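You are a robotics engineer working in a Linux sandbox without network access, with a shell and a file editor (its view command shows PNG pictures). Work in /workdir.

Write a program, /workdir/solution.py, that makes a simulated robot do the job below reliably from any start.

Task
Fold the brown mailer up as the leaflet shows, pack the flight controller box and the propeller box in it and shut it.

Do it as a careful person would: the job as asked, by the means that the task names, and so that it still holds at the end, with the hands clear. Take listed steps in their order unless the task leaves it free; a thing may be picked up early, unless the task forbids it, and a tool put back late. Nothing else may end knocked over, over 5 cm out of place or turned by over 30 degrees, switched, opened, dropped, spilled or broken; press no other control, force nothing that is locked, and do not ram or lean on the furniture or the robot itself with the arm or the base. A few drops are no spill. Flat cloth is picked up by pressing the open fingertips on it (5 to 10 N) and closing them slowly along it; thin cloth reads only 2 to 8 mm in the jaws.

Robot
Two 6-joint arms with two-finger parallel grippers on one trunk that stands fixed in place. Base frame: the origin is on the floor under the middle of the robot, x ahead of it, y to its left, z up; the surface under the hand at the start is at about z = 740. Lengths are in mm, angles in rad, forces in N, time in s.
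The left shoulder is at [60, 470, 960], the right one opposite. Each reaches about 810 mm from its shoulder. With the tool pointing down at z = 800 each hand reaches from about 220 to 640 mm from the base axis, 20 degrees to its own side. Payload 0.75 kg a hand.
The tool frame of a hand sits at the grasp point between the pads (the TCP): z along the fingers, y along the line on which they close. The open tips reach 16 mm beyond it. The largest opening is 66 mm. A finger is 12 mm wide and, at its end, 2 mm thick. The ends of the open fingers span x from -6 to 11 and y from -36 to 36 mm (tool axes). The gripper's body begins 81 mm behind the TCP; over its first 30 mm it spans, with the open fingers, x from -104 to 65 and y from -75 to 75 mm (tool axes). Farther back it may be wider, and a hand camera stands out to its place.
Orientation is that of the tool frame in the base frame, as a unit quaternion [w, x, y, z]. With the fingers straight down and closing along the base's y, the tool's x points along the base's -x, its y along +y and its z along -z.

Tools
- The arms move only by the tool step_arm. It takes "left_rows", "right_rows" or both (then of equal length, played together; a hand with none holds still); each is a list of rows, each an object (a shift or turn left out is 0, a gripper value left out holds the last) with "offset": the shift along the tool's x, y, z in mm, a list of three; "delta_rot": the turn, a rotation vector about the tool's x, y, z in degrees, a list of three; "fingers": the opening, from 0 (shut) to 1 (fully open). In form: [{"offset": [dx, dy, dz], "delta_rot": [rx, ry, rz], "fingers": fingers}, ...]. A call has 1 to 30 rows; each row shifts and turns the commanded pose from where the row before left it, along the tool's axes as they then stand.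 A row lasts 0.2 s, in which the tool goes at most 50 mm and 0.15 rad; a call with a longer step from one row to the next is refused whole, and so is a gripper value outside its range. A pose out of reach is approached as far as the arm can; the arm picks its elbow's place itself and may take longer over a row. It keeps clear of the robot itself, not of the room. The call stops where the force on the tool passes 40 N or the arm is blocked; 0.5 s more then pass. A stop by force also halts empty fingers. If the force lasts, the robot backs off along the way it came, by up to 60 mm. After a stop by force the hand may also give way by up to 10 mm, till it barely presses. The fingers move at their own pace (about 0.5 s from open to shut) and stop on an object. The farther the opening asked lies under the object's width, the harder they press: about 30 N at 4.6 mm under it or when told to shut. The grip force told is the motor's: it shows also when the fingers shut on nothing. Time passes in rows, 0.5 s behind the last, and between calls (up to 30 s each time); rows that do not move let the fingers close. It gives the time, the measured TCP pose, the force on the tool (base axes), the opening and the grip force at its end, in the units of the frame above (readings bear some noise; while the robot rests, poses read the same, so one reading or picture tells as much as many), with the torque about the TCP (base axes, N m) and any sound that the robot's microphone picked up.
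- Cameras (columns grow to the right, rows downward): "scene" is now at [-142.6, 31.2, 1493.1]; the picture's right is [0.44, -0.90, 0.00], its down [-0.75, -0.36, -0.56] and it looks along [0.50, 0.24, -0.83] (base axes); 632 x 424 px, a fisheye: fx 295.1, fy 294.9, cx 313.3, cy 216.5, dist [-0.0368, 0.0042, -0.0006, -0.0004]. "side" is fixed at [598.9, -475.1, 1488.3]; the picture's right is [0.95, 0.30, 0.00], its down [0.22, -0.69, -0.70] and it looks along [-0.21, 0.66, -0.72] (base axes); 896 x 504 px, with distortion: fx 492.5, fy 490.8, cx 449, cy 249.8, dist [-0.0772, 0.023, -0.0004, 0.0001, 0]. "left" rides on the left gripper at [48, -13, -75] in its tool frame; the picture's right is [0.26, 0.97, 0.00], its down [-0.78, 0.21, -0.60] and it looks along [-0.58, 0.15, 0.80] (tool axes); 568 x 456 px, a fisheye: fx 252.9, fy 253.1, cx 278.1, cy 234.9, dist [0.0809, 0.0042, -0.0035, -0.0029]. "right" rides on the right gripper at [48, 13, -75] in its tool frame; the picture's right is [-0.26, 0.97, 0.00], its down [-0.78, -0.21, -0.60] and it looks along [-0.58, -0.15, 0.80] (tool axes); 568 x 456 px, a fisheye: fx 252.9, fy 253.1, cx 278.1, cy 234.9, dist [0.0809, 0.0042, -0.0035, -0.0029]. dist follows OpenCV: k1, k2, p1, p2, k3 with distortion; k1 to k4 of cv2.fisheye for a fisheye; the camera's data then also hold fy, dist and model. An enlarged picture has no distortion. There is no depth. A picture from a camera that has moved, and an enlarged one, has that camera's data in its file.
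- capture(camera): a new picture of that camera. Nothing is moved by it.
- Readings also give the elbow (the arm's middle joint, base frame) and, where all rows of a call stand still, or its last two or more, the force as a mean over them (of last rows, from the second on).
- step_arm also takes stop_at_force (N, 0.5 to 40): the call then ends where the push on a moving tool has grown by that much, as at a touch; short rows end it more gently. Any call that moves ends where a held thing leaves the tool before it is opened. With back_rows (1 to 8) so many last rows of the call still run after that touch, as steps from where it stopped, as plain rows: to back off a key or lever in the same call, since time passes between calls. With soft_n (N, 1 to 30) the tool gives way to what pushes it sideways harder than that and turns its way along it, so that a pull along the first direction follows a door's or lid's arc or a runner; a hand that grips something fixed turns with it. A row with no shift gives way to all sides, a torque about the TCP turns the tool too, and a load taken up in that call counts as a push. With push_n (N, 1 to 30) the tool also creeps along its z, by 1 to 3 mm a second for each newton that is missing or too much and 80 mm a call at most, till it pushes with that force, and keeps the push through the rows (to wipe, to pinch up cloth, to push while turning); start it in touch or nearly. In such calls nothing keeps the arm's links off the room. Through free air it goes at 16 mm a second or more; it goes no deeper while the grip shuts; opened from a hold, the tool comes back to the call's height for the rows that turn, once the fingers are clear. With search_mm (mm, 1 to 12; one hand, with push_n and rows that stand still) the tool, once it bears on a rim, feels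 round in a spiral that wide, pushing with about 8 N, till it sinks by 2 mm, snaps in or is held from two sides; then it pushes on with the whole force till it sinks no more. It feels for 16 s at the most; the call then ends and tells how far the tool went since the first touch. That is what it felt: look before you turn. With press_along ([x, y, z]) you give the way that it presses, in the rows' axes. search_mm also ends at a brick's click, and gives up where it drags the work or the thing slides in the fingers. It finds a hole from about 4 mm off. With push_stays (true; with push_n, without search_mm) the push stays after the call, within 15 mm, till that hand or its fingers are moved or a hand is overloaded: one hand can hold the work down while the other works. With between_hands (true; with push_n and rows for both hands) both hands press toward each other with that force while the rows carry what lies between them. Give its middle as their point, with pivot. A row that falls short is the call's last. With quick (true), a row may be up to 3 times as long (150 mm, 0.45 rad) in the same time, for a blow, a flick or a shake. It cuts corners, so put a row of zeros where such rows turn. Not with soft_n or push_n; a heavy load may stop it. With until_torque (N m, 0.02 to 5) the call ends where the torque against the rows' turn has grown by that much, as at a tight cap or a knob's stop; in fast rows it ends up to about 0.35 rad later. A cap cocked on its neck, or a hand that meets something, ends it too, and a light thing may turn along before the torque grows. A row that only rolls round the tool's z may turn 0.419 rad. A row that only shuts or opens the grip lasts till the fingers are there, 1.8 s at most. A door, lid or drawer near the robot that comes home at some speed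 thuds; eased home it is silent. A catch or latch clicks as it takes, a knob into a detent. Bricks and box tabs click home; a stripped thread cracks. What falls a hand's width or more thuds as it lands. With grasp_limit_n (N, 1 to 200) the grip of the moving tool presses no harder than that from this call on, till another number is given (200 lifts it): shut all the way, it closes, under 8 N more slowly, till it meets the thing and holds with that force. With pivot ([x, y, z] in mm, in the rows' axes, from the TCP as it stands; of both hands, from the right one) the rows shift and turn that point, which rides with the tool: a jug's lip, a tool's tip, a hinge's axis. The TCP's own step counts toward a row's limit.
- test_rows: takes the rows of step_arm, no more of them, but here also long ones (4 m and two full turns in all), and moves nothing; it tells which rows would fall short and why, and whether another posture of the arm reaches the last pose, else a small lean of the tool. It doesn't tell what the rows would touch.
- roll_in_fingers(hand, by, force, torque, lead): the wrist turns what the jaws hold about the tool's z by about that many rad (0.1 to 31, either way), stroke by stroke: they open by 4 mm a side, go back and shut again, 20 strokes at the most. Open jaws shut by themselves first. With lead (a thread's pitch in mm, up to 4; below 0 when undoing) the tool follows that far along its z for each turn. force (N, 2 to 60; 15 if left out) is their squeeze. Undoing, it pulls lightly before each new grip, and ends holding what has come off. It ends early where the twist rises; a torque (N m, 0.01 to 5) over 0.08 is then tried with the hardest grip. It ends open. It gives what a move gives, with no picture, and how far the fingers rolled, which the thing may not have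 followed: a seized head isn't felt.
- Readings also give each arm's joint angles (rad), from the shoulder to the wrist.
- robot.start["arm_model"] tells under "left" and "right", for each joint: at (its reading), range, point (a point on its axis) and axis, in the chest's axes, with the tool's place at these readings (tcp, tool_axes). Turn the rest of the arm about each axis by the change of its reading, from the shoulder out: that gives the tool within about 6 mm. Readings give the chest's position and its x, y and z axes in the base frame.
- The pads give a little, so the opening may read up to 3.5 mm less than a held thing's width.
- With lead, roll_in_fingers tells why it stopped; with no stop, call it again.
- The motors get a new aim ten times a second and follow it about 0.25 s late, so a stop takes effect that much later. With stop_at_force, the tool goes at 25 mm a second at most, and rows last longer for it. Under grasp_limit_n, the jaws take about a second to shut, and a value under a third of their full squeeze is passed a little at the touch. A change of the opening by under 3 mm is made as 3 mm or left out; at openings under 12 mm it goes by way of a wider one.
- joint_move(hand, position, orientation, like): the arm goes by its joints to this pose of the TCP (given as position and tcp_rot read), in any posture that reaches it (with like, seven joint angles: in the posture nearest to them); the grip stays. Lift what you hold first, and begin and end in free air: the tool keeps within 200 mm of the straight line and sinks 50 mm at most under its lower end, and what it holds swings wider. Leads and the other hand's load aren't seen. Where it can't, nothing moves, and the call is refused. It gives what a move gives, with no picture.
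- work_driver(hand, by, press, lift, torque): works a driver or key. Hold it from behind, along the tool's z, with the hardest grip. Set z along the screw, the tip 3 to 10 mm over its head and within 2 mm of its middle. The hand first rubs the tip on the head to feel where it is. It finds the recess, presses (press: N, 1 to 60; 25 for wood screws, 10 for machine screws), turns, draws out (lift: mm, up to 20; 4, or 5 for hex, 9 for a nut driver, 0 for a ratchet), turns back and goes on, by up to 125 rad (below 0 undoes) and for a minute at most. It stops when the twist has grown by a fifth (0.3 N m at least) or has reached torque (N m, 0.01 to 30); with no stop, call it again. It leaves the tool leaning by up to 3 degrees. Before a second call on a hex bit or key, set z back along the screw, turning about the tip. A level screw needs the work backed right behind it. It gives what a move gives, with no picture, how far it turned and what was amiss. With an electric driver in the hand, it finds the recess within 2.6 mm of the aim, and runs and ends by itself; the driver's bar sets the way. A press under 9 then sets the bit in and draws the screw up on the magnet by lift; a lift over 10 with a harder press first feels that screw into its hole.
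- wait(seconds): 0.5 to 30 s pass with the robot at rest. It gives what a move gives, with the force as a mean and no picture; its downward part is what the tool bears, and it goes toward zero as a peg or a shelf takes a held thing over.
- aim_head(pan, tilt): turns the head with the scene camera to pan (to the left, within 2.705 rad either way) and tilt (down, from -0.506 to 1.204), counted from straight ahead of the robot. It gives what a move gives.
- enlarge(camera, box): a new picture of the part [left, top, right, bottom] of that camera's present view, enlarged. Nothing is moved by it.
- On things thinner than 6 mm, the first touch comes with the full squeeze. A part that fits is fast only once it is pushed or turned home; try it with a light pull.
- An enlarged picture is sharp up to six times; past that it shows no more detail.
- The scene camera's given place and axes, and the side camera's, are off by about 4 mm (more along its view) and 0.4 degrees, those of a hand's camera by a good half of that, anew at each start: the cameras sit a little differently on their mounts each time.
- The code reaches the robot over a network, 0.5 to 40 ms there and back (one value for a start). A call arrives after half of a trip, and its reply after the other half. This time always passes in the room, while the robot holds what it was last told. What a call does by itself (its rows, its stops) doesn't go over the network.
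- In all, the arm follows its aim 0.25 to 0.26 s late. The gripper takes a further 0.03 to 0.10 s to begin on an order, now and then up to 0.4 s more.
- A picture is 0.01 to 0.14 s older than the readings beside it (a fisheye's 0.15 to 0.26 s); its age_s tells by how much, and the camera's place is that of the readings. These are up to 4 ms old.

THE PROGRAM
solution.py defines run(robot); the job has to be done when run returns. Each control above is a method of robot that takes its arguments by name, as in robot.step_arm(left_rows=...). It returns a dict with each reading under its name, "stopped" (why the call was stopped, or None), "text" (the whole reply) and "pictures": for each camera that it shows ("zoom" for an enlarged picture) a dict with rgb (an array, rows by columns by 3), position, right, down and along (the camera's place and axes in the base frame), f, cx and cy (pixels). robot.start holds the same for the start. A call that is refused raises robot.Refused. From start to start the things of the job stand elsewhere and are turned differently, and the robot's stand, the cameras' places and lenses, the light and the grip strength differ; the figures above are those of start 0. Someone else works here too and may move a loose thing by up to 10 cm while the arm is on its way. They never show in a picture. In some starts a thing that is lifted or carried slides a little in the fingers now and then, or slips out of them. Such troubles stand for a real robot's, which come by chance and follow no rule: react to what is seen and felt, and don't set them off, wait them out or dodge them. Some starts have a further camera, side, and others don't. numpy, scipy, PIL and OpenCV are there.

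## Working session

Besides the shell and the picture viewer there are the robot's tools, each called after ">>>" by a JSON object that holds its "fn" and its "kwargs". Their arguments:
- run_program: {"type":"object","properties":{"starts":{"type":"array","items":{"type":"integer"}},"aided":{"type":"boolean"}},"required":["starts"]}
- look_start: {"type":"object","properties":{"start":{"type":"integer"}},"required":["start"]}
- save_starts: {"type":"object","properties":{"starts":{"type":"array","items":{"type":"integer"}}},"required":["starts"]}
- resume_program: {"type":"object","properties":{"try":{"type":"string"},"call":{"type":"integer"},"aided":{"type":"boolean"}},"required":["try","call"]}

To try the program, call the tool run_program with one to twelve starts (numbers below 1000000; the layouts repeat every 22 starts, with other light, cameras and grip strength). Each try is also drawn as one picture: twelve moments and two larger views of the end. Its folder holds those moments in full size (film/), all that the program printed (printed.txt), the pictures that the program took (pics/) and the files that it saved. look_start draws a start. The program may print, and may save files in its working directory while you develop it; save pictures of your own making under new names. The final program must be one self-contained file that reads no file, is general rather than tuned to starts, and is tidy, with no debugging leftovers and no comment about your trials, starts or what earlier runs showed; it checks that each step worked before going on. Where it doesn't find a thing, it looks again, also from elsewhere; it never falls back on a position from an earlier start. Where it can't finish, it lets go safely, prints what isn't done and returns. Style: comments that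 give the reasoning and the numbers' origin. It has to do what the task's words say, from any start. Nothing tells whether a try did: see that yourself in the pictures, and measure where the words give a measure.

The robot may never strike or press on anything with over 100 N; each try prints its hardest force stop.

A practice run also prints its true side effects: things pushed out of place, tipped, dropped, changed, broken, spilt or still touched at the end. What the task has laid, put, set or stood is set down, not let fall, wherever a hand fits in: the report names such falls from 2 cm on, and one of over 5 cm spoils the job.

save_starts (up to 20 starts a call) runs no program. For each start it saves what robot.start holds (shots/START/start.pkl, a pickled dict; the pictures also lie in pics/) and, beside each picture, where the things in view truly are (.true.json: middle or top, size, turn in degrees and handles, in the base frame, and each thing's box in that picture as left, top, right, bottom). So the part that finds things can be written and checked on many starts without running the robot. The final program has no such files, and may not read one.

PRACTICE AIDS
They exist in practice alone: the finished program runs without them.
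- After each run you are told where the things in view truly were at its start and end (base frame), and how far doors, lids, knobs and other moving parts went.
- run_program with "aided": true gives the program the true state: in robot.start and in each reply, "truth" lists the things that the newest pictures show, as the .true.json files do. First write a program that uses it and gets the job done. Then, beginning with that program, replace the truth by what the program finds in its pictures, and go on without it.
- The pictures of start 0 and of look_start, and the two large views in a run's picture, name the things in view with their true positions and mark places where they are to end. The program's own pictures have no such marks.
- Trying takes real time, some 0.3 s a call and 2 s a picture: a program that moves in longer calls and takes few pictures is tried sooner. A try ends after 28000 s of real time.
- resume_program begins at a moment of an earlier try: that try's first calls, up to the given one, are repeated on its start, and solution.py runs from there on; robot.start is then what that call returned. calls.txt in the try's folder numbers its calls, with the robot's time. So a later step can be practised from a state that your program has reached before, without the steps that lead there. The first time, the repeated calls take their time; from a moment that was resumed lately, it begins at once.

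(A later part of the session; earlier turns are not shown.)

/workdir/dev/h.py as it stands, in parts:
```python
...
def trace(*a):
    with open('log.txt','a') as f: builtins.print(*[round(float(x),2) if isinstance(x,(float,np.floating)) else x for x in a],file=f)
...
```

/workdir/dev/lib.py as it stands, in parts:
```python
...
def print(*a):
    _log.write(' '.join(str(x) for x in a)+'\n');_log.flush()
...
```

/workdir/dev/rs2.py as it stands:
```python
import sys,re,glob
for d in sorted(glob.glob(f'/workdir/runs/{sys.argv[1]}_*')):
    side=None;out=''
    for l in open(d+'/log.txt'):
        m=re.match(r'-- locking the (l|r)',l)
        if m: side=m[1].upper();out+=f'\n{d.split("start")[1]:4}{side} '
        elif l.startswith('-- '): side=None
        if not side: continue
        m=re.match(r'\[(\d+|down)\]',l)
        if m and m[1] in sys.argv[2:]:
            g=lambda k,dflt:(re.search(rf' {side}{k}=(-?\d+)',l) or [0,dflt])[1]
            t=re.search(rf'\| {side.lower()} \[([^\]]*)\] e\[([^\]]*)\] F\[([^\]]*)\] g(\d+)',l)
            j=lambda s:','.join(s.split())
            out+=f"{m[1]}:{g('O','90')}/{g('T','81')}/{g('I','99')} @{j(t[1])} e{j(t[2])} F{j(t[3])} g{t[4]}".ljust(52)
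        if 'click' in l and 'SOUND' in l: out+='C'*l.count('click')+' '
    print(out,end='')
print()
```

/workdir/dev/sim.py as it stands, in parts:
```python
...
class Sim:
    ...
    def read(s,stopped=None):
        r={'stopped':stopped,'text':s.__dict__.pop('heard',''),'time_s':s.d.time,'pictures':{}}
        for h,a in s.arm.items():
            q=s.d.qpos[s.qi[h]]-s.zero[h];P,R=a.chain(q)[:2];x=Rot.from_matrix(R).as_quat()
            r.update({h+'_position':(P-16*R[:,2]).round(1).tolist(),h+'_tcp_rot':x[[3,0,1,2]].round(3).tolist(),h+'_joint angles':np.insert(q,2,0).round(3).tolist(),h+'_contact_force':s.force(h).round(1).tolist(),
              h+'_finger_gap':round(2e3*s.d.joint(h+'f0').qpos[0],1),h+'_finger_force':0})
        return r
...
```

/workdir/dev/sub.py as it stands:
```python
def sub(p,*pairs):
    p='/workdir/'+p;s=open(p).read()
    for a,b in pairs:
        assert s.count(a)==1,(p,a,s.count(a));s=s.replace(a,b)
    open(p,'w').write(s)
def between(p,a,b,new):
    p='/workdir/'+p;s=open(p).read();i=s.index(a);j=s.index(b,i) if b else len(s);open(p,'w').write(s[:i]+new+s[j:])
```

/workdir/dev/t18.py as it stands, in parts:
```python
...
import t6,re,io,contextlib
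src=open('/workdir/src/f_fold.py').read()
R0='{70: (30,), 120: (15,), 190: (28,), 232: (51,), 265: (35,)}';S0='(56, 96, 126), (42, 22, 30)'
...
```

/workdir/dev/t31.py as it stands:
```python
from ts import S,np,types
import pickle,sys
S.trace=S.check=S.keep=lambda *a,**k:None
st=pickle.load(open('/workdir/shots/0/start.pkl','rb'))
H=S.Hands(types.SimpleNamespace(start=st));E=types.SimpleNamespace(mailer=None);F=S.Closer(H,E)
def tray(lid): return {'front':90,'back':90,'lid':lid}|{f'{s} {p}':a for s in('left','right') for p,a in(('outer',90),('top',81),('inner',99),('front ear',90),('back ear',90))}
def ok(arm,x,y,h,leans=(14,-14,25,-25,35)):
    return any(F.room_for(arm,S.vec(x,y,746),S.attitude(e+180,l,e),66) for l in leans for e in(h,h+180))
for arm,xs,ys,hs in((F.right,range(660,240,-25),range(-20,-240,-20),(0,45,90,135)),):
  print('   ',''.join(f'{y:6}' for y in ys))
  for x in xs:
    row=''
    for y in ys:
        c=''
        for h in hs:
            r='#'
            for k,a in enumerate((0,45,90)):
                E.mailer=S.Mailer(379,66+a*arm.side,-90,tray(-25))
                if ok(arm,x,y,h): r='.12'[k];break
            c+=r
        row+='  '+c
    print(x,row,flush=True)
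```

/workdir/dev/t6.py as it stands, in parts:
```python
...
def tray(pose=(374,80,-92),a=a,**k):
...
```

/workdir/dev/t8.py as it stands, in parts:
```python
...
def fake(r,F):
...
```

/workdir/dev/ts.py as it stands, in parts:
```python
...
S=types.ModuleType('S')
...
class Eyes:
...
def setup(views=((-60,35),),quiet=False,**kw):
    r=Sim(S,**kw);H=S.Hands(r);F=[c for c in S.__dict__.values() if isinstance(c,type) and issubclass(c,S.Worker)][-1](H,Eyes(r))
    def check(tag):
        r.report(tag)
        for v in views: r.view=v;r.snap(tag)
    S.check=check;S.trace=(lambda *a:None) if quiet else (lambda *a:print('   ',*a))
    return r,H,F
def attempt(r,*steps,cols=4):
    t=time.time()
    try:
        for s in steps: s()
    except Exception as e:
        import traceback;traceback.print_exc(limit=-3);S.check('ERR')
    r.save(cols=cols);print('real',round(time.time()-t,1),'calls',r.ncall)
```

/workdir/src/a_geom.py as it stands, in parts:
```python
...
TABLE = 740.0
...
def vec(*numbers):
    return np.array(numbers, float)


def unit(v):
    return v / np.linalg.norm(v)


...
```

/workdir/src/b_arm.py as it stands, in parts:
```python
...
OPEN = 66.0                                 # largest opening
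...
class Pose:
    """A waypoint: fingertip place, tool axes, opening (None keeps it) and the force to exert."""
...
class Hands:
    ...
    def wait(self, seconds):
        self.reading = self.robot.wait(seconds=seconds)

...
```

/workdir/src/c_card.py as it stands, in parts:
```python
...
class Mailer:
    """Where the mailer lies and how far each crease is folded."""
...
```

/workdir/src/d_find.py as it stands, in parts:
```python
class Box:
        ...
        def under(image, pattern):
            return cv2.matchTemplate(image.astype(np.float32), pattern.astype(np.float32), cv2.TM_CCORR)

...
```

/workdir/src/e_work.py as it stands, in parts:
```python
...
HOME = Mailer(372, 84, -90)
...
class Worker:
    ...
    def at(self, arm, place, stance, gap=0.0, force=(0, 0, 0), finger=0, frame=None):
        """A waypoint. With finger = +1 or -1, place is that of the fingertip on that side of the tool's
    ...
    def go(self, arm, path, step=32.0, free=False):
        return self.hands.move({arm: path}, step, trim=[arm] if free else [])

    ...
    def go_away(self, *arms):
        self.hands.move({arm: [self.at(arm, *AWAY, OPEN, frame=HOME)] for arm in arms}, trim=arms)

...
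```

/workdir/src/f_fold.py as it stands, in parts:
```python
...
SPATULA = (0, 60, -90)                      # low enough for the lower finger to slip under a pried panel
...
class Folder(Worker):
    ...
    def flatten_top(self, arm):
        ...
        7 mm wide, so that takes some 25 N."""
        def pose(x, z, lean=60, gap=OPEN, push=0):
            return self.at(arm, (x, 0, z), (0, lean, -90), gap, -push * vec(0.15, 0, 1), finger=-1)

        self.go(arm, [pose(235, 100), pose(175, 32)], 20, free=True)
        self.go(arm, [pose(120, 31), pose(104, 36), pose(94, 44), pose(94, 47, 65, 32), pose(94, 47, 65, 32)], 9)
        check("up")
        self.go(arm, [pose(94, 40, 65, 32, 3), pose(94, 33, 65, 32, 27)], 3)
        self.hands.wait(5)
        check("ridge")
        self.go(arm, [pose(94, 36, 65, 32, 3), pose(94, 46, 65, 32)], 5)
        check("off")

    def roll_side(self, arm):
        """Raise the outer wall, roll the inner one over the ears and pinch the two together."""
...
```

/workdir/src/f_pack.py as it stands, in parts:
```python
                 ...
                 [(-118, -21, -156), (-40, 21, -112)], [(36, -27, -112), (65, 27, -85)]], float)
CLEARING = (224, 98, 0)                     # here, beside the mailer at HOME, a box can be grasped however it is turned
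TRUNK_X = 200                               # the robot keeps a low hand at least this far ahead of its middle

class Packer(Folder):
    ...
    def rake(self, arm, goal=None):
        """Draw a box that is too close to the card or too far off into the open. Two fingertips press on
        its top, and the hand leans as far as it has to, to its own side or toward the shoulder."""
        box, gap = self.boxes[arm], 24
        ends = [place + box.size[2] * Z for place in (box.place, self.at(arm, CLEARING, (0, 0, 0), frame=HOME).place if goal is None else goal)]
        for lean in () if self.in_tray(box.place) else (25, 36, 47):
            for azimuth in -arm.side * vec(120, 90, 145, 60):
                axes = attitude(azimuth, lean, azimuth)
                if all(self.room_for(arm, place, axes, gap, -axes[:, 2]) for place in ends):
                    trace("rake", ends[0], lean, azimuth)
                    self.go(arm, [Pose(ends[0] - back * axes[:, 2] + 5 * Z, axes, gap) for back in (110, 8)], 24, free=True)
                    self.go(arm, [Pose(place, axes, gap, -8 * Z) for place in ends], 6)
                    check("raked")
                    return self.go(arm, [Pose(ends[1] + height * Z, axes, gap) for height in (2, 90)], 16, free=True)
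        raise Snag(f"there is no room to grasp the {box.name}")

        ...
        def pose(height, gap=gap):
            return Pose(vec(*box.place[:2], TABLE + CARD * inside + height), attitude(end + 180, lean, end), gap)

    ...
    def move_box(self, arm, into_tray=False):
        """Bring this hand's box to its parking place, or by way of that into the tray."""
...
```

```bash
cd /workdir/dev; cat > t34.py <<'E'
from t8 import *
import t6
for pos in eval(sys.argv[1]):
    left=pos[1]>84
    r,H,F=tray(pose=(379,66,-90),a=t6.a|{'lid':-25},quiet=True,boxes=((567,-125,0),pos) if left else (pos,(400,505,56)));fake(r,F)
    F.locked=list(F.arms);print('==',pos)
    S.trace=lambda *a:print('  ',*a) if a[0] in('rake','SNAG','pick','down') else None
    attempt(r,lambda:F.move_box(F.left if left else F.right,True),lambda:S.check('packed'))
E
cat > t35.py <<'E'
from ts import *
for side in('left','right'):
    a={'back':88,'front':88,'lid':-22,'left wing':18}|{f'{s} {e} ear':92 for s in('left','right') for e in('front','back')}|{f'{side} outer':52,f'{side} top':42,f'{side} inner':62}
    r,H,F=setup(pose=(374,84,-90),quiet=True,angles=a,views=((-90,10),));S.D=types.SimpleNamespace(stage=lambda n:0)
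    for n in('lid','flap'): r.m.dof_armature[r.m.joint(n).dofadr[0]]=5e-5
    F.go_away(*F.arms)
    attempt(r,lambda:F.roll_side(getattr(F,side)),cols=4)
E
(timeout 500 python3 t34.py "[(490,-111,0),(500,-45,0),(630,-65,0),(400,215,80)]" > /tmp/a.txt 2>&1 &  timeout 500 python3 t35.py > /tmp/b.txt 2>&1; wait); cut -c1-260 /tmp/a.txt; cut -c1-420 /tmp/b.txt
```

```text
   [click left ]
   [click right ]
== (490, -111, 0)
   rake [ 490. -111.  758.] 25 -120.0
[raked] t9 M(379,66,-90) tilt0 lid=-26 flap=-0 LW=18 RW=-0 | hits right f~box0 15.4 | NEAR 
   rake [ 476.8 -126.8  758. ] 25 -120.0
[raked] t20 M(379,66,-90) tilt0 lid=-26 flap=-0 LW=18 RW=-0 | hits right f~box0 14.5 | NEAR 
   rake [ 474.5 -130.1  758. ] 25 -120.0
[raked] t30 M(379,66,-90) tilt0 lid=-26 flap=-0 LW=18 RW=-0 | hits right f~box0 15.7 | NEAR 
   pick [-0.7 -0.3  5.5] 25 0.8281182715249814
   down [-1.3  0.6  5.5] 51.9
   pick [-0.1 -0.1  5.9] 14 0.15181575469615016
   down [-0.7 -0.7  5.7] 51.9
[packed] t94 M(379,66,-90) tilt0 lid=-26 flap=-0 LW=18 RW=-0 | hits right f~box0 15.1, right f~right wing 3.2, right rail~right wing 6.6 | NEAR right rail~right wing 0
real 5.6 calls 45
   [click left ]
   [click right ]
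== (500, -45, 0)
   rake [500. -45. 758.] 47 -120.0
[raked] t14 M(379,66,-90) tilt0 lid=-26 flap=-0 LW=18 RW=-0 | hits right f~right wing 16.5, right f~box0 28.4 | NEAR 
   rake [ 466.1 -100.3  758. ] 25 -120.0
[raked] t27 M(379,66,-90) tilt0 lid=-26 flap=-0 LW=18 RW=-0 | hits right f~box0 12.8 | NEAR 
   pick [-0.1 -0.2  5.8] 35 8.059795196188514
   down [-0.9  0.5  5.7] 51.9
   pick [-0.1  0.   6. ] 14 -0.013188731144470656
   down [-0.5 -0.6  6.1] 51.9
[packed] t93 M(379,66,-90) tilt0 lid=-26 flap=-0 LW=18 RW=-0 | hits right f~box0 13.4, right rail~right wing 10.5 | NEAR right rail~right wing 0
real 4.8 calls 42
   [click left ]
   [click right ]
== (630, -65, 0)
   rake [630. -65. 758.] 47 -120.0
[raked] t16 M(379,66,-90) tilt0 lid=-26 flap=-0 LW=18 RW=-0 | hits right f~box0 16.6 | NEAR 
   pick [-0.2  0.2  6. ] 14 163.23136225278125
   down [-0.9 -0.3  5.8] 51.9
   pick [-0.2  0.2  6. ] 14 359.97341273134623
   down [-0.6 -0.7  5.9] 51.9
[packed] t84 M(379,66,-90) tilt0 lid=-11 flap=-0 LW=18 RW=-0 | hits right f~box0 15.2, right d405~right wing 4.1, right f~right inner 0.0 | NEAR right d405~right wing -1
real 3.8 calls 38
   [click left ]
   [click right ]
== (400, 215, 80)
   pick [-0.5  0.2  5.7] 25 260.0
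   down [-1.1  0.2  5.5] 39.9
   pick [ 0.1 -0.1  6. ] 14 56.08698372358329
   down [-0.7  0.7  5.9] 39.9
[packed] t64 M(379,66,-90) tilt0 lid=-26 flap=-0 LW=18 RW=-0 | hits left f~box1 15.1, left f~left inner 0.0 | NEAR 
real 2.7 calls 32
[up] t21 M(374,84,-90) tilt0 front=88/88 back=86/88 lid=-23/-22 LFE=92/92 LBE=92/92 LO=88/52 LT=42/42 LI=62/62 LW=18/18 RFE=92/92 RBE=92/92
      hits right f~base 15.3, left f~left outer 8.2
[ridge] t28 M(374,84,-90) tilt0 front=88/88 back=86/88 lid=-23/-22 LFE=89/92 LBE=89/92 LO=84/52 LT=73/42 LI=53/62 LW=18/18 RFE=92/92 RBE=92/92
      hits right f~base 14.7, left f~left outer 35.3, left f~left inner 21.4
[off] t30 M(374,84,-90) tilt0 front=88/88 back=86/88 lid=-23/-22 LFE=92/92 LBE=92/92 LO=85/52 LT=42/42 LI=62/62 LW=18/18 RFE=92/92 RBE=92/92
      hits right f~base 14.4, left f~left outer 16.6, left f~left inner 14.7
[232] t36 M(374,84,-90) tilt0 front=88/88 back=87/88 lid=-23/-22 LFE=89/92 LBE=89/92 LO=86/52 LT=54/42 LI=90/62 LW=18/18 RFE=92/92 RBE=92/92
      hits right f~base 14.4, left f~left outer 3.4, left f~left inner 3.6
      NEAR left d405~left wing 0, left d405~lid 8, left d405~flap 5, left rail~right d405 9, right d405~left rail 9
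   [click left ]
[265] t38 M(374,84,-90) tilt0 front=88/88 back=85/88 lid=-23/-22 LFE=90/92 LBE=90/92 LO=89/52 LT=89/46 LI=91/62 LW=18/18 RFE=92/92 RBE=92/92
      hits right f~base 14.2, left f~left outer 1.6, left f~left inner 2.5
      NEAR left rail~right d405 0, right d405~left rail 0
[down] t42 M(374,84,-90) tilt0 front=88/88 back=85/88 lid=-23/-22 LFE=90/92 LBE=90/92 LO=90/52 LT=91/49 LI=90/62 LW=18/18 RFE=92/92 RBE=92/92
      hits right f~base 14.1, left f~left inner 33.2, left f~left outer 36.8
real 3.5 calls 19
[up] t21 M(374,84,-90) tilt0 front=88/88 back=86/88 lid=-23/-22 LFE=92/92 LBE=92/92 LW=18/18 RFE=92/92 RBE=92/92 RO=89/52 RT=42/42 RI=62/62
      hits left f~base 17.9, right f~right outer 6.3
[ridge] t28 M(374,84,-90) tilt0 front=88/88 back=86/88 lid=-23/-22 LFE=92/92 LBE=92/92 LW=18/18 RFE=89/92 RBE=89/92 RO=84/52 RT=73/42 RI=53/62
      hits left f~base 17.0, right f~right outer 39.6, right f~right inner 25.9
[off] t30 M(374,84,-90) tilt0 front=88/88 back=86/88 lid=-23/-22 LFE=92/92 LBE=92/92 LW=18/18 RFE=92/92 RBE=92/92 RO=84/52 RT=42/42 RI=62/62
      hits left f~base 16.5, right f~right outer 22.0, right f~right inner 13.1
[232] t36 M(374,84,-90) tilt0 front=88/88 back=87/88 lid=-23/-22 LFE=92/92 LBE=92/92 LW=18/18 RFE=89/92 RBE=89/92 RO=86/52 RT=56/42 RI=90/62
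      hits left f~base 16.4, right f~right outer 3.5, right f~right inner 3.2
      NEAR right d405~right wing 9, right d405~flap 12, left d405~right rail 10, right rail~left d405 10
   [click right ]
[265] t37 M(374,84,-90) tilt0 front=88/88 back=86/88 lid=-23/-22 LFE=92/92 LBE=92/92 LW=18/18 RFE=90/92 RBE=90/92 RO=89/52 RT=89/47 RI=91/62
      hits left f~base 16.0, right f~right inner 3.2
      NEAR left d405~right rail 10, right rail~left d405 10
[down] t41 M(374,84,-90) tilt0 front=88/88 back=86/88 lid=-23/-22 LFE=92/92 LBE=92/92 LW=18/18 RFE=90/92 RBE=90/92 RO=90/52 RT=91/50 RI=90/62
      hits left f~base 15.9, right f~right inner 33.6, right f~right outer 35.8
real 4.4 calls 19
```

```bash
cd /workdir; cat > /tmp/e3.py <<'E'
import sys;sys.path.insert(0,'/workdir/dev')
from sub import sub
sub('src/f_fold.py',
('''        def pose(x, z, lean=60, gap=OPEN, push=0):
            return self.at(arm, (x, 0, z), (0, lean, -90), gap, -push * vec(0.15, 0, 1), finger=-1)

        self.go(arm, [pose(235, 100), pose(175, 32)], 20, free=True)
        self.go(arm, [pose(120, 31), pose(104, 36), pose(94, 44), pose(94, 47, 65, 32), pose(94, 47, 65, 32)], 9)
        check("up")
        self.go(arm, [pose(94, 40, 65, 32, 3), pose(94, 33, 65, 32, 27)], 3)
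        self.hands.wait(5)
        check("ridge")
        self.go(arm, [pose(94, 36, 65, 32, 3), pose(94, 46, 65, 32)], 5)
''','''        def under(x, z):
            return self.at(arm, (x, 0, z), SPATULA, OPEN, finger=-1)

        def over(z, gap, push=0):
            return self.at(arm, (80, 0, z), (0, 65, -90), gap, -push * vec(0.15, 0, 1), finger=1)

        self.go(arm, [under(235, 100), under(175, 32)], 20, free=True)
        self.go(arm, [under(120, 31), under(104, 36), under(94, 44), over(77, 32), over(77, 32)], 9)
        check("up")
        # The ridge moves inward as it sinks. The jaws open meanwhile, or the wall would jam between them.
        self.go(arm, [over(67, 32, 4), over(65, 36, 12), over(63, 40, 20), over(61, 44, 27)], 3)
        self.hands.wait(5)
        check("ridge")
        self.go(arm, [over(64, 36, 8), over(68, 32), over(77, 32)], 5)
'''))
sub('src/f_pack.py',
('''        ends = [place + box.size[2] * Z for place in (box.place, self.at(arm, CLEARING, (0, 0, 0), frame=HOME).place if goal is None else goal)]
''','''        parking = vec(*box.parking[:2], TABLE)
        start, end = box.place + box.size[2] * Z, parking + 25 * unit((arm.shoulder - parking) * (X + Y)) + box.size[2] * Z
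        end = end if goal is None else goal
'''),
('for place in ends):','for place in np.linspace(start, end, 4)):'),
('trace("rake", ends[0]','trace("rake", start'),
('[Pose(ends[0] - back','[Pose(start - back'),
('''                    self.go(arm, [Pose(place, axes, gap, -8 * Z) for place in ends], 6)
''','''                    self.go(arm, [Pose(start, axes, gap, -7 * Z), Pose(end, axes, gap, 3 * unit(end - start) - 7 * Z)], 8)
'''),
('Pose(ends[1] + height * Z','Pose(end + height * Z'),
('''CLEARING = (224, 98, 0)                     # here, beside the mailer at HOME, a box can be grasped however it is turned
''',''))
E
python3 /tmp/e3.py; cd dev; sed -i 's/angles=a,views/angles=a,mu=float(sys.argv[1]),views/; s/for side in(.left.,.right.):/for side in("right",):/; s/F.roll_side(getattr(F,side))/F.flatten_top(getattr(F,side))/' t35.py; sed -i "s/    attempt(r,lambda:F.flatten/    F.come(F.left,(0,8,55),0,(170,-15,100),(40,-15,90),(40,-10,13));F.hold(F.left,40,-10,(0,8,55),newtons=17);F.come(F.right,S.PRYING,50)\n&/" t35.py
(timeout 500 python3 t34.py "[(490,-111,0),(500,-45,0),(630,-65,0),(400,-62,10),(410,200,10)]" > /tmp/a.txt 2>&1 &  for mu in 0.55 1.0; do timeout 500 python3 t35.py $mu; done > /tmp/b.txt 2>&1; wait); grep -v click /tmp/a.txt | cut -c1-260; cut -c1-420 /tmp/b.txt
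cat > t36.py <<'E'
exec(open('t31.py').read().split('for arm,xs')[0])
E.mailer=S.Mailer(379,66,-90,tray(-25))
for arm,p in((F.right,(546,-139)),(F.right,(556,-132)),(F.right,(536,-146)),(F.left,(375,502))): print(p,[h for h in range(0,180,10) if not ok(arm,*p,h)])
E
python3 t36.py
```

```text
Traceback (most recent call last):
  File "/workdir/dev/ts.py", line 24, in attempt
    for s in steps: s()
                    ~^^
  File "/workdir/dev/t34.py", line 8, in <lambda>
    attempt(r,lambda:F.move_box(F.left if left else F.right,True),lambda:S.check('packed'))
                     ~~~~~~~~~~^^^^^^^^^^^^^^^^^^^^^^^^^^^^^^^^^^
  File "/workdir/src/f_pack.py", line 203, in move_box
    raise Trouble(f"the {box.name} could not be moved")
S.Trouble: the propeller box could not be moved
== (490, -111, 0)
   rake [ 490. -111.  758.] 25 -120.0
[raked] t10 M(379,66,-90) tilt0 lid=-26 flap=-0 LW=18 RW=-0 | hits right f~box0 30.6 | NEAR 
   pick [-0.1 -0.1  5.9] 14 1.1265125561199243
   down [-0.8 -0.7  5.7] 51.9
   pick [ 0. -0.  6.] 14 -0.050504737307951145
   down [-0.4 -0.6  6.1] 51.9
[packed] t73 M(379,66,-90) tilt0 lid=-26 flap=-0 LW=18 RW=-0 | hits right f~box0 15.2 | NEAR right rail~right wing 0
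real 6.2 calls 37
== (500, -45, 0)
   rake [500. -45. 758.] 47 -120.0
[raked] t13 M(379,66,-90) tilt0 lid=-26 flap=-0 LW=18 RW=-0 | hits right f~right wing 15.5, right f~box0 35.1 | NEAR right d405~right wing 12
   rake [523.4 -89.6 758. ] 25 -90.0
[raked] t26 M(379,66,-90) tilt0 lid=-26 flap=-0 LW=18 RW=-0 | hits right f~box0 22.6 | NEAR 
   pick [0.1 0.  6. ] -14 184.5948507965852
   down [-0.8 -0.3  6. ] 51.9
   pick [-0.  -0.   5.9] 14 -0.08695260881342856
   down [-0.5 -0.7  6. ] 51.9
[packed] t82 M(379,66,-90) tilt0 lid=-26 flap=-0 LW=18 RW=-0 | hits right f~box0 7.7 | NEAR right rail~right wing 4
real 3.7 calls 40
== (630, -65, 0)
   rake [630. -65. 758.] 36 -145.0
[raked] t12 M(379,66,-90) tilt0 lid=-26 flap=-0 LW=18 RW=-0 | hits right f~box0 23.0 | NEAR 
   pick [-0.1 -0.1  5.9] 14 7.494408683457022
   down [-1.  -0.3  5.9] 51.9
   pick [-0.  0.  6.] 14 -0.06813496464799082
   down [-0.6 -0.6  6.1] 51.9
[packed] t75 M(379,66,-90) tilt0 lid=-26 flap=-0 LW=18 RW=-0 | hits right f~box0 8.4 | NEAR right rail~right wing 6
real 3.5 calls 37
== (400, -62, 10)
   rake [400. -62. 758.] 25 -120.0
[raked] t12 M(379,66,-90) tilt0 lid=-26 flap=-0 LW=18 RW=-0 | hits right f~box0 28.9 | NEAR 
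   rake [ 520.6 -109.   758. ] 25 -120.0
[raked] t23 M(379,66,-90) tilt0 lid=-26 flap=-0 LW=18 RW=-0 | hits right f~box0 25.5 | NEAR 
   pick [-0.   0.1  6. ] -14 189.654561392898
   down [-0.9 -0.3  5.9] 51.9
   pick [-0.2 -0.   5.9] 14 -0.11989181642828545
   down [-0.7 -0.7  5.8] 51.9
[packed] t79 M(379,66,-90) tilt0 lid=-26 flap=-0 LW=18 RW=-0 | hits right f~box0 15.1 | NEAR right rail~right wing 6
real 3.5 calls 40
== (410, 200, 10)
   rake [410. 200. 758.] 25 120.0
[raked] t17 M(379,66,-90) tilt0 lid=-26 flap=-0 LW=18 RW=-0 | hits left f~box1 32.8 | NEAR 
   pick [-0.1 -0.3 -5. ] 14 -5.554573807911246
moving the propeller box: the propeller box is not in the fingers
   SNAG the propeller box is not in the fingers
[snag] t34 M(379,66,-90) tilt0 lid=-26 flap=-0 LW=18 RW=-0 | hits left f~box1 15.3 | NEAR 
   pick [-0.1 -0.4 -5.1] 14 -5.596437244620802
moving the propeller box: the propeller box is not in the fingers
   SNAG the propeller box is not in the fingers
[snag] t60 M(379,66,-90) tilt0 lid=-26 flap=-0 LW=18 RW=-0 | hits left f~box1 15.0 | NEAR 
   pick [-0.  -0.2 -5. ] 14 -5.7203084305002
moving the propeller box: the propeller box is not in the fingers
   SNAG the propeller box is not in the fingers
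[snag] t86 M(379,66,-90) tilt0 lid=-26 flap=-0 LW=18 RW=-0 | hits left f~box1 15.3 | NEAR 
   pick [-0.1 -0.1 -5. ] 14 -5.68549667173267
moving the propeller box: the propeller box is not in the fingers
   SNAG the propeller box is not in the fingers
[snag] t112 M(379,66,-90) tilt0 lid=-26 flap=-0 LW=18 RW=-0 | hits left f~box1 15.0 | NEAR 
   pick [-0.2 -0.3 -5. ] 14 -5.713091281791528
moving the propeller box: the propeller box is not in the fingers
   SNAG the propeller box is not in the fingers
[snag] t138 M(379,66,-90) tilt0 lid=-26 flap=-0 LW=18 RW=-0 | hits left f~box1 29.8 | NEAR 
   pick [-0.3 -0.2 -5.1] 14 -5.822547288726464
moving the propeller box: the propeller box is not in the fingers
   SNAG the propeller box is not in the fingers
[snag] t164 M(379,66,-90) tilt0 lid=-26 flap=-0 LW=18 RW=-0 | hits left f~box1 15.3 | NEAR 
   pick [-0.2 -0.3 -5. ] 14 -5.836613593769666
moving the propeller box: the propeller box is not in the fingers
   SNAG the propeller box is not in the fingers
[snag] t190 M(379,66,-90) tilt0 lid=-26 flap=-0 LW=18 RW=-0 | hits left f~box1 15.0 | NEAR 
[ERR] t203 M(379,66,-90) tilt0 lid=-26 flap=-0 LW=18 RW=-0 | hits left f~box1 7.5 | NEAR 
real 10.4 calls 83
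[up] t21 M(374,84,-90) tilt0 front=88/88 back=86/88 lid=-23/-22 LFE=92/92 LBE=92/92 LW=18/18 RFE=92/92 RBE=92/92 RO=89/52 RT=42/42 RI=62/62
      hits left f~base 17.9, right f~right outer 5.4
[ridge] t29 M(374,84,-90) tilt0 front=88/88 back=87/88 lid=-23/-22 LFE=92/92 LBE=92/92 LW=18/18 RFE=89/92 RBE=89/92 RO=83/52 RT=70/42 RI=57/62
      hits left f~base 17.0, right f~right outer 52.9, right f~right inner 31.1, right f~right top 16.4
      NEAR right rail~table 0
[off] t31 M(374,84,-90) tilt0 front=88/88 back=86/88 lid=-23/-22 LFE=92/92 LBE=92/92 LW=18/18 RFE=92/92 RBE=92/92 RO=86/52 RT=42/42 RI=62/62
      hits left f~base 16.5, right f~right outer 70.1, right f~right top 21.1, right f~right inner 44.6
      NEAR right rail~table 8
real 1.4 calls 11
[up] t21 M(374,84,-90) tilt0 front=88/88 back=86/88 lid=-23/-22 LFE=92/92 LBE=92/92 LW=18/18 RFE=92/92 RBE=92/92 RO=90/52 RT=42/42 RI=62/62
      hits left f~base 17.9, right f~right outer 10.0
[ridge] t29 M(374,84,-90) tilt0 front=88/88 back=87/88 lid=-23/-22 LFE=92/92 LBE=92/92 LW=18/18 RFE=89/92 RBE=89/92 RO=84/52 RT=78/43 RI=48/62
      hits left f~base 17.0, right f~right outer 10.3, right f~right inner 31.5, right f~right top 21.1
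      NEAR right rail~table 0
[off] t31 M(374,84,-90) tilt0 front=88/88 back=86/88 lid=-23/-22 LFE=92/92 LBE=92/92 LW=18/18 RFE=92/92 RBE=92/92 RO=84/52 RT=43/43 RI=62/62
      hits left f~base 16.5, right f~right outer 53.1, right f~right inner 23.8, right f~right top 17.7
      NEAR right rail~table 0
real 1.3 calls 11
(546, -139) []
(556, -132) [120, 130]
(536, -146) []
(375, 502) []
```

View /workdir/view/s.png

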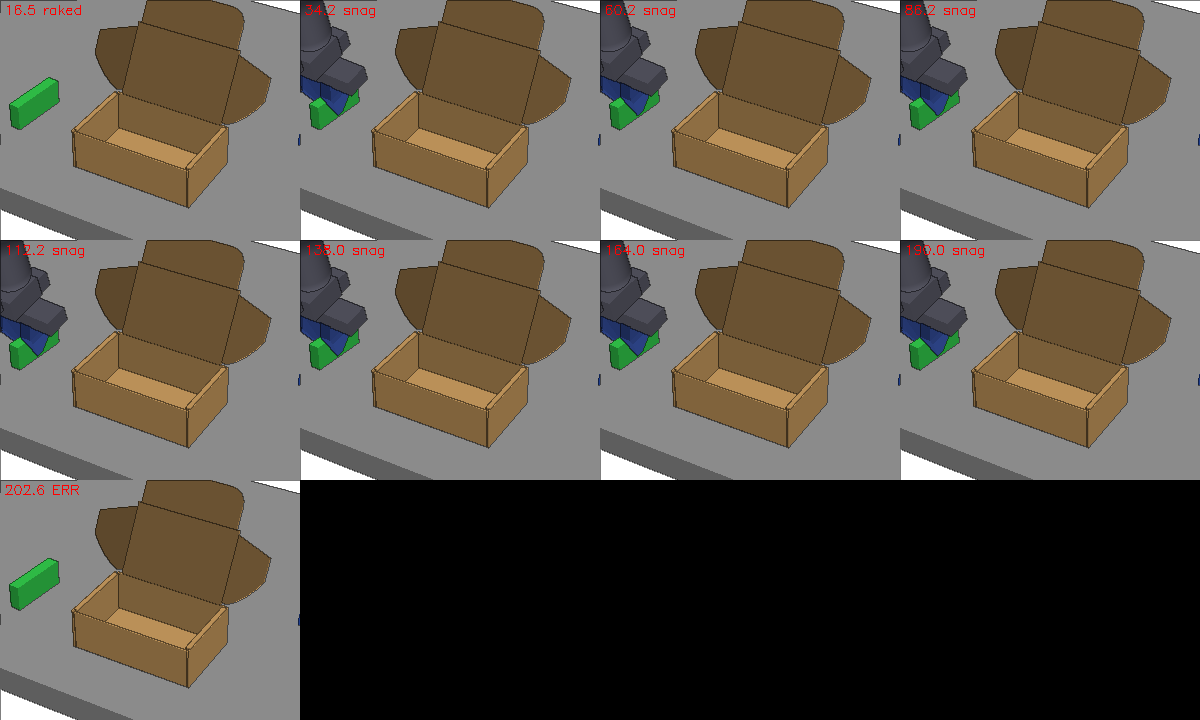

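```bash
cd /workdir/dev; sed -n 15,38p sim.py | cut -c1-330; sed -n 75,100p sim.py | cut -c1-260; sed -n 141,149p sim.py | cut -c1-260
```

```text
        def panel(n):
            p=S.PANELS[n];o=p.outline.copy()
            if n.endswith('inner'): o[:,0]=np.clip(o[:,0],-224,224)
            if n=='base': j='' if fixed else '<freejoint name="free"/>'
            else:
                out=np.cross(S.Z,p.axis)[:2];d=(o-p.pivot[:2])@out;L=np.ptp(o[abs(d)<.1]@p.axis[:2]);s.len[n]=L
                k=kc*1.5e-3*57.3*L/180
                j=f'<joint name="{n}" pos="{f(p.pivot)}" axis="{f(p.axis,1)}" stiffness="{k}" damping="{k*.03}" armature="2e-6" range="{neg} {172 if n[-3:]!="top" else 120}" solreflimit="0.004 1" solimplimit=".99 .999 .001"/>'
            lo,hi=o.min(0),o.max(0)
            if n in('base','front','back','lid') or n.endswith(('outer','top')): g=box('c '+n,[*lo,0],[*hi,2.8],'card')
            else: g=hull('c '+n,[(x,y,z) for x,y in o for z in(0,2.8)],'card')
            return j+g+''.join(f'<body name="{c}">{panel(c)}</body>' for c in S.PANELS if S.PANELS[c].parent==n)
        arms='';act=''
        for h,sg in(('left',-1),('right',1)):
            fing=''
            for k,t in enumerate((-1,1)):
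                pts=[(x,t*y,z) for z,xs,ys in((0,(-6,5),(0,2)),(-4,(-6.5,5.5),(0,2.6)),(-58,(-28,21),(6,27)),(-69,(-32,24),(7.5,28)),(-92,(-24,14),(7.5,28))) for x in xs for y in ys]
                fing+=f'<body gravcomp="1"><joint name="{h}f{k}" type="slide" axis="0 {t} 0" range="-.002 .033" armature=".3" damping="60"/>{hull(f"{h} finger{k}",pts,"finger")}</body>'
                act+=f'<position name="{h}f{k}" joint="{h}f{k}" kp="13000" forcerange="-30 30"/>'
            K=S.STIFFNESS;fr=K*A([4.5,12,8,2,1.7,3.8])/1000;arm=[.1,.3,.15,.03,.03,.005];dm=[9,35,16,3,6,.6]
            J=lambda i,ax:f'<joint name="{h}{i}" axis="{ax}" armature="{arm[i]}" damping="{dm[i]}" frictionloss="{fr[i]}" solreffriction="0.004 1" solimpfriction=".999 .9999 .001"/>'
            for i in range(6): act+=f'<position name="{h}{i}" joint="{h}{i}" kp="{K[i]}"/>'
            arms+=f'''<body gravcomp="1" pos="{f([60,-470*sg,960])}">{J(0,f"0 0 {sg}")}{J(1,"0 1 0")}<geom name="{h} upper" type="capsule" fromto="0 0 0 0 0 .3" size=".028" class="arm"/>
<body gravcomp="1" pos=".06 0 .3">{J(2,"0 1 0")}{J(3,f"0 0 {sg}")}<geom name="{h} forearm" type="capsule" fromto="0 0 0 0 0 .3" size=".03" class="arm"/>
    def tick(s):
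        m,d=s.m,s.d;a=np.degrees(d.qpos[s.ci])
        s.rest=np.maximum(s.rest,np.minimum(.52*a,.62*(a-16)));s.rest+=np.maximum(0,np.minimum(.61*a,.7*(a-16))-s.rest)*.02/5
        s.top=np.maximum(s.top,abs(a));back=np.maximum(8,s.top-np.maximum(0,np.minimum(.52*s.top,.62*(s.top-16))))
        s.rest=np.minimum(s.rest,a+back);m.qpos_spring[s.ci]=np.radians(s.rest);k=s.My/np.radians(back);m.jnt_stiffness[s.cj]=k;m.dof_damping[s.cd]=k*.03
        A=s.ang()
        for h in s.fing:
            s.fing[h]+=np.clip(s.fgoal[h]-s.fing[h],-1.3,1.3)
            for k in(0,1): d.actuator(f'{h}f{k}').ctrl=s.fing[h]/1000
            if h not in s.latched and A[h+' top']+A[h+' inner']>174 and abs(A[h+' outer']-90)<6:
                s.latched.add(h);s.heard='heard: click, click';print('   [click',h,']')
                for n in('outer','top','inner'): m.jnt_range[m.joint(f'{h} {n}').id]=np.radians([89.5,90.5])
        mujoco.mj_step(m,d,10)
        for i in range(d.ncon):
            c=d.contact[i];n1,n2=s.gn[c.geom1],s.gn[c.geom2]
            for x,y in((n1,n2),(n2,n1)):
                if x.startswith(('left ','right ')):
                    F=np.zeros(6);mujoco.mj_contactForce(m,d,i,F);k=(x.replace('finger0','f').replace('finger1','f'),y);s.hits[k]=max(s.hits.get(k,0),F[0]);break
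        s.n=getattr(s,'n',0)+1
        if s.n%15==0:
            for i in s.body:
                for j in np.nonzero(np.linalg.norm(d.geom_xpos-d.geom_xpos[i],axis=1)-m.geom_rbound-m.geom_rbound[i]<.012)[0]:
                    if s.gn[j][:5]!=s.gn[i][:5]:
                        e=mujoco.mj_geomDistance(m,d,i,j,.012,None)*1e3
                        if e<11.9: k=(s.gn[i],s.gn[j]);s.near[k]=min(s.near.get(k,99),e)
        if s.film and s.n%int(s.film*50)==0: s.snap()
    def snap(s,tag='',W=300,H=240,half=210):
        m,d=s.m,s.d;az,el=np.radians(s.view);M=s.mailer();az+=np.radians(-90);c=(M.origin+[0,0,80])/1e3
        v=np.array([np.cos(az)*np.cos(el),np.sin(az)*np.cos(el),np.sin(el)]);eye=c+v*1.5;r=np.cross([0,0,1],v);r/=np.linalg.norm(r);u=np.cross(v,r)
        x,y=np.meshgrid(np.linspace(-1,1,W),np.linspace(1,-1,H)*H/W);D=-v+(x[...,None]*r+y[...,None]*u)*half/1500;D/=np.linalg.norm(D,axis=2,keepdims=True)
        gid=np.zeros(W*H,np.int32);dist=np.zeros(W*H);nrm=np.zeros(W*H*3);m.geom_group[[i for i,n in enumerate(s.gn) if n.endswith(('plate','upper','forearm'))]]=1
        mujoco.mj_multiRay(m,d,eye,D.ravel(),np.array([1,0,0,0,0,0],np.uint8),1,-1,gid,dist,nrm,W*H,10)
        sh=.45+.55*np.abs(nrm.reshape(-1,3)@np.array([.3,.45,.84]));im=np.where(gid[:,None]>=0,m.geom_rgba[gid,2::-1]*sh[:,None],1).reshape(H,W,3)*255
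        g=gid.reshape(H,W);e=(g!=np.roll(g,1,0))|(g!=np.roll(g,1,1));im[e]*=.5;im=im.astype(np.uint8).copy()
        cv2.putText(im,f'{d.time:.1f} {tag}',(4,14),0,.45,(0,0,255),1);s.frames.append(im)
```

```bash
cd /workdir; for r in 044 045 046 047 048 049 050 051 052 054; do d=$(ls -d runs/${r}_* 2>/dev/null| head -1); [ -n "$d" ] && echo $r $(ls -d runs/${r}_* | wc -l) $(grep -h "radii = \|lever = \|range(197\|range(70" $d/solution.py | tr -s ' ' | cut -c1-130); done; python3 dev/rs2.py 048 126 190 232 | sort -k2,2 -s | cut -c1-170 | grep -E ' L '; python3 dev/rs2.py 052 190 232 | sort -k2,2 -s | cut -c1-170
```

```text
044 1 lever = edges.points - (rotation @ PANELS[crease].pivot + shift) self.go(arm, [pose(angle, 1) for angle in range(70, 181, 10)], 10)
045 1 lever = edges.points - (rotation @ PANELS[crease].pivot + shift) radii = {70: (36,), 130: (24,), 190: (22,), 232: (51,), 265: (35,)} self.go(arm, [pose(angle, 1, *blend(angle, radii)) for angle in range(70, 191, 10)], 9) self.go(arm, [pose(angle, 1, *blend(angle, radii)) for angle in range(197, 233, 7)], 5)
046 1 lever = edges.points - (rotation @ PANELS[crease].pivot + shift) radii = {70: (36,), 130: (24,), 190: (22,), 232: (51,), 265: (35,)} self.go(arm, [pose(angle, 1, *blend(angle, radii)) for angle in range(70, 191, 10)], 9) self.go(arm, [pose(angle, 1, *blend(angle, radii)) for angle in range(197, 233, 7)], 5)
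047 1 lever = edges.points - (rotation @ PANELS[crease].pivot + shift) radii = {70: (36,), 130: (24,), 190: (22,), 232: (51,), 265: (35,)} self.go(arm, [pose(angle, 1, *blend(angle, radii)) for angle in range(70, 191, 10)], 9) self.go(arm, [pose(angle, 1, *blend(angle, radii)) for angle in range(197, 233, 7)], 5)
048 8 lever = edges.points - (rotation @ PANELS[crease].pivot + shift) radii = {70: (36,), 130: (24,), 190: (22,), 232: (51,), 265: (35,)} self.go(arm, [pose(angle, 1, *blend(angle, radii)) for angle in range(70, 191, 10)], 9) self.go(arm, [pose(angle, 1, *blend(angle, radii)) for angle in range(197, 233, 7)], 5)
049 1 lever = edges.points - (rotation @ PANELS[crease].pivot + shift) radii = {70: (36,), 130: (24,), 190: (22,), 232: (51,), 265: (35,)} self.go(arm, [pose(angle, 1, *blend(angle, radii)) for angle in range(70, 191, 10)], 9) self.go(arm, [pose(angle, 1, *blend(angle, radii)) for angle in range(197, 233, 7)], 5)
050 12 lever = edges.points - (rotation @ PANELS[crease].pivot + shift) radii = {70: (36,), 130: (24,), 190: (22,), 232: (51,), 265: (35,)} self.go(arm, [pose(angle, 1, *blend(angle, radii)) for angle in range(70, 191, 10)], 9) self.go(arm, [pose(angle, 1, *blend(angle, radii)) for angle in range(197, 233, 7)], 5)
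051 1 lever = edges.points - (rotation @ PANELS[crease].pivot + shift) lever = radius + np.interp(angle, (190, 220), (INNER_X - TOP_X, 0)) radii = {70: (28,), 115: (16,), 190: (31,), 232: (51,), 265: (35,)} self.go(arm, [pose(angle, 1, *blend(angle, radii)) for angle in range(70, 191, 10)], 9) self.go(arm, [pose(angle, 1, *blend(angle, radii)) for angle in range(197, 233, 7)], 5)
052 12 lever = edges.points - (rotation @ PANELS[crease].pivot + shift) lever = radius + np.interp(angle, (190, 220), (INNER_X - TOP_X, 0)) radii = {70: (28,), 115: (16,), 190: (31,), 232: (51,), 265: (35,)} self.go(arm, [pose(angle, 1, *blend(angle, radii)) for angle in range(70, 191, 10)], 9) self.go(arm, [pose(angle, 1, *blend(angle, radii)) for angle in range(197, 233, 7)], 5)
054 12 lever = edges.points - (rotation @ PANELS[crease].pivot + shift) lever = radius + np.interp(angle, (190, 220), (INNER_X - TOP_X, 0)) radii = {70: (28,), 115: (16,), 190: (31,), 232: (51,), 265: (35,)} self.go(arm, [pose(angle, 1, *blend(angle, radii)) for angle in range(70, 191, 10)], 9) self.go(arm, [pose(angle, 1, *blend(angle, radii)) for angle in range(197, 233, 7)], 5)
0   L 126:90/24/13 @42,-2,126 e-1,-3,-1 F3,-4,1 g66       190:90/81/21 @85,0,59 e1,-0,-2 F-1,2,3 g36          232:90/76/70 @79,5,24 e4,4,-2 F2,-3,4 g43           
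0   L 190:84/42/68 @85,-1,66 e1,-2,4 F-0,0,2 g36          232:87/51/91 @78,5,28 e3,4,2 F-3,3,-3 g43           
0   L 190:80/29/86 @87,-3,57 e3,-4,-4 F-2,1,2 g38         
0   L 190:82/31/82 @85,-4,58 e2,-5,-4 F-2,1,2 g37         
5   L 126:90/22/12 @42,-0,127 e-1,-1,-0 F4,-4,0 g66       190:90/88/18 @85,2,57 e1,2,-4 F-0,1,4 g36           232:90/91/57 @78,3,21 e3,3,-6 F2,-2,4 g44           CC 
7   L 126:88/25/12 @43,0,128 e-1,-1,0 F3,-4,2 g66         190:90/81/21 @86,0,59 e3,-0,-2 F-1,0,4 g36          232:90/83/65 @80,6,25 e5,5,-1 F2,-2,3 g43           CC 
16  L 126:90/26/10 @43,-2,125 e-1,-3,-2 F4,-4,1 g66       190:90/81/25 @85,1,58 e1,-0,-4 F-1,0,3 g36          232:90/81/67 @78,3,23 e3,2,-3 F2,-3,5 g42           
16  L 190:81/38/78 @85,-2,57 e2,-2,-5 F-2,2,1 g37         232:90/24/99 @71,9,46 e-4,9,20 F12,-17,33 g45       
16  L 190:90/75/104 @90,-2,53 e6,-3,-8 F-2,4,-2 g36       232:90/75/104 @82,2,22 e7,1,-4 F2,-2,1 g42          
16  L 190:90/76/103 @88,-3,52 e5,-4,-10 F-2,4,-3 g36      232:90/76/103 @81,2,20 e6,1,-6 F3,-2,2 g42          
19  L 126:90/22/11 @43,-1,126 e0,-2,-1 F5,-3,1 g66        190:88/83/13 @86,1,61 e2,0,-1 F-3,3,1 g36           232:90/99/46 @79,5,26 e3,4,-0 F2,-2,3 g42           CC 
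20  L 126:90/22/12 @43,-1,127 e0,-2,-0 F3,-4,1 g66        190:90/81/20 @86,-1,60 e2,-2,-2 F-0,1,4 g36         232:90/88/60 @79,3,25 e4,2,-2 F3,-3,3 g42           CC 

2   L 190:90/71/29 @82,4,59 e3,3,-0 F1,0,6 g44            232:90/98/47 @78,5,27 e3,4,1 F3,-2,4 g42            CC 
4   L 190:90/67/36 @80,4,58 e1,3,-1 F-0,2,6 g45           232:88/87/60 @78,4,24 e3,3,-2 F3,-2,2 g42           CC 
6   L 190:90/68/32 @83,3,59 e4,2,-0 F1,1,6 g46            232:88/83/65 @79,4,25 e4,3,-1 F3,-2,3 g43           CC 
8   L 190:90/70/34 @81,6,57 e2,5,-2 F1,1,3 g45            232:90/98/48 @78,5,25 e3,4,-1 F2,-2,4 g42           CC 
2   R 190:90/87/14 @83,3,56 e4,2,-3 F6,-3,4 g45           232:90/99/46 @79,7,25 e4,6,-1 F5,-2,3 g43           CC 
4   R 190:90/85/14 @81,3,56 e2,2,-3 F6,-2,2 g45           232:90/99/44 @77,5,25 e2,4,-1 F4,-2,3 g43           CC 
6   R 190:90/71/36 @82,3,55 e3,2,-3 F4,-2,2 g45           232:90/98/47 @78,5,24 e3,4,-2 F5,-2,3 g42           CC 
8   R 190:90/88/11 @81,5,55 e2,4,-4 F5,-3,3 g46           232:90/99/42 @76,6,25 e1,5,-1 F5,-2,3 g43           CC 
10  L 190:90/74/28 @84,2,58 e5,1,-1 F2,1,4 g45            232:90/99/45 @78,4,27 e3,3,1 F2,-1,3 g42            CC 
15  L 190:90/71/29 @84,4,59 e5,3,0 F2,0,6 g45             232:90/98/48 @80,4,27 e5,3,1 F2,-2,4 g42            CC 
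18  L 190:90/70/36 @83,5,56 e4,4,-3 F1,1,5 g45            232:90/98/50 @79,6,24 e4,5,-2 F2,-3,3 g42           CC 
21  L 190:90/69/31 @83,3,58 e4,2,-0 F2,-0,7 g45           232:90/98/49 @79,4,25 e3,3,-1 F2,-2,3 g42           CC 
27  L 190:90/69/32 @83,5,59 e4,4,-0 F-0,1,6 g45           232:90/97/50 @79,5,25 e4,4,-1 F2,-2,3 g42           CC 
31  L 190:90/89/17 @83,4,56 e4,3,-3 F1,1,3 g45            232:90/99/48 @78,7,25 e3,6,-1 F2,-2,2 g42           CC 
10  R 190:90/76/24 @81,5,58 e2,4,-1 F6,-3,3 g45           232:90/99/45 @77,8,26 e2,7,0 F5,-3,4 g43            CC 
15  R 190:90/74/30 @82,4,57 e3,3,-2 F6,-4,4 g45           232:90/98/48 @79,6,27 e4,6,1 F5,-3,3 g43            CC 
18  R 190:90/88/13 @81,4,56 e2,4,-3 F5,-3,3 g46           232:90/99/44 @77,7,25 e2,6,-1 F5,-3,4 g43           CC 
21  R 190:90/75/28 @82,4,56 e3,3,-3 F5,-3,3 g45           232:90/99/44 @77,6,27 e2,5,1 F5,-2,3 g42            CC 
27  R 190:90/89/11 @81,5,56 e2,4,-2 F5,-3,3 g45           232:90/99/44 @77,6,24 e2,5,-2 F4,-3,2 g43           CC 
31  R 190:90/76/26 @83,4,57 e4,3,-2 F5,-3,4 g45           232:90/99/43 @78,7,27 e3,6,1 F4,-3,4 g43            CC 
```

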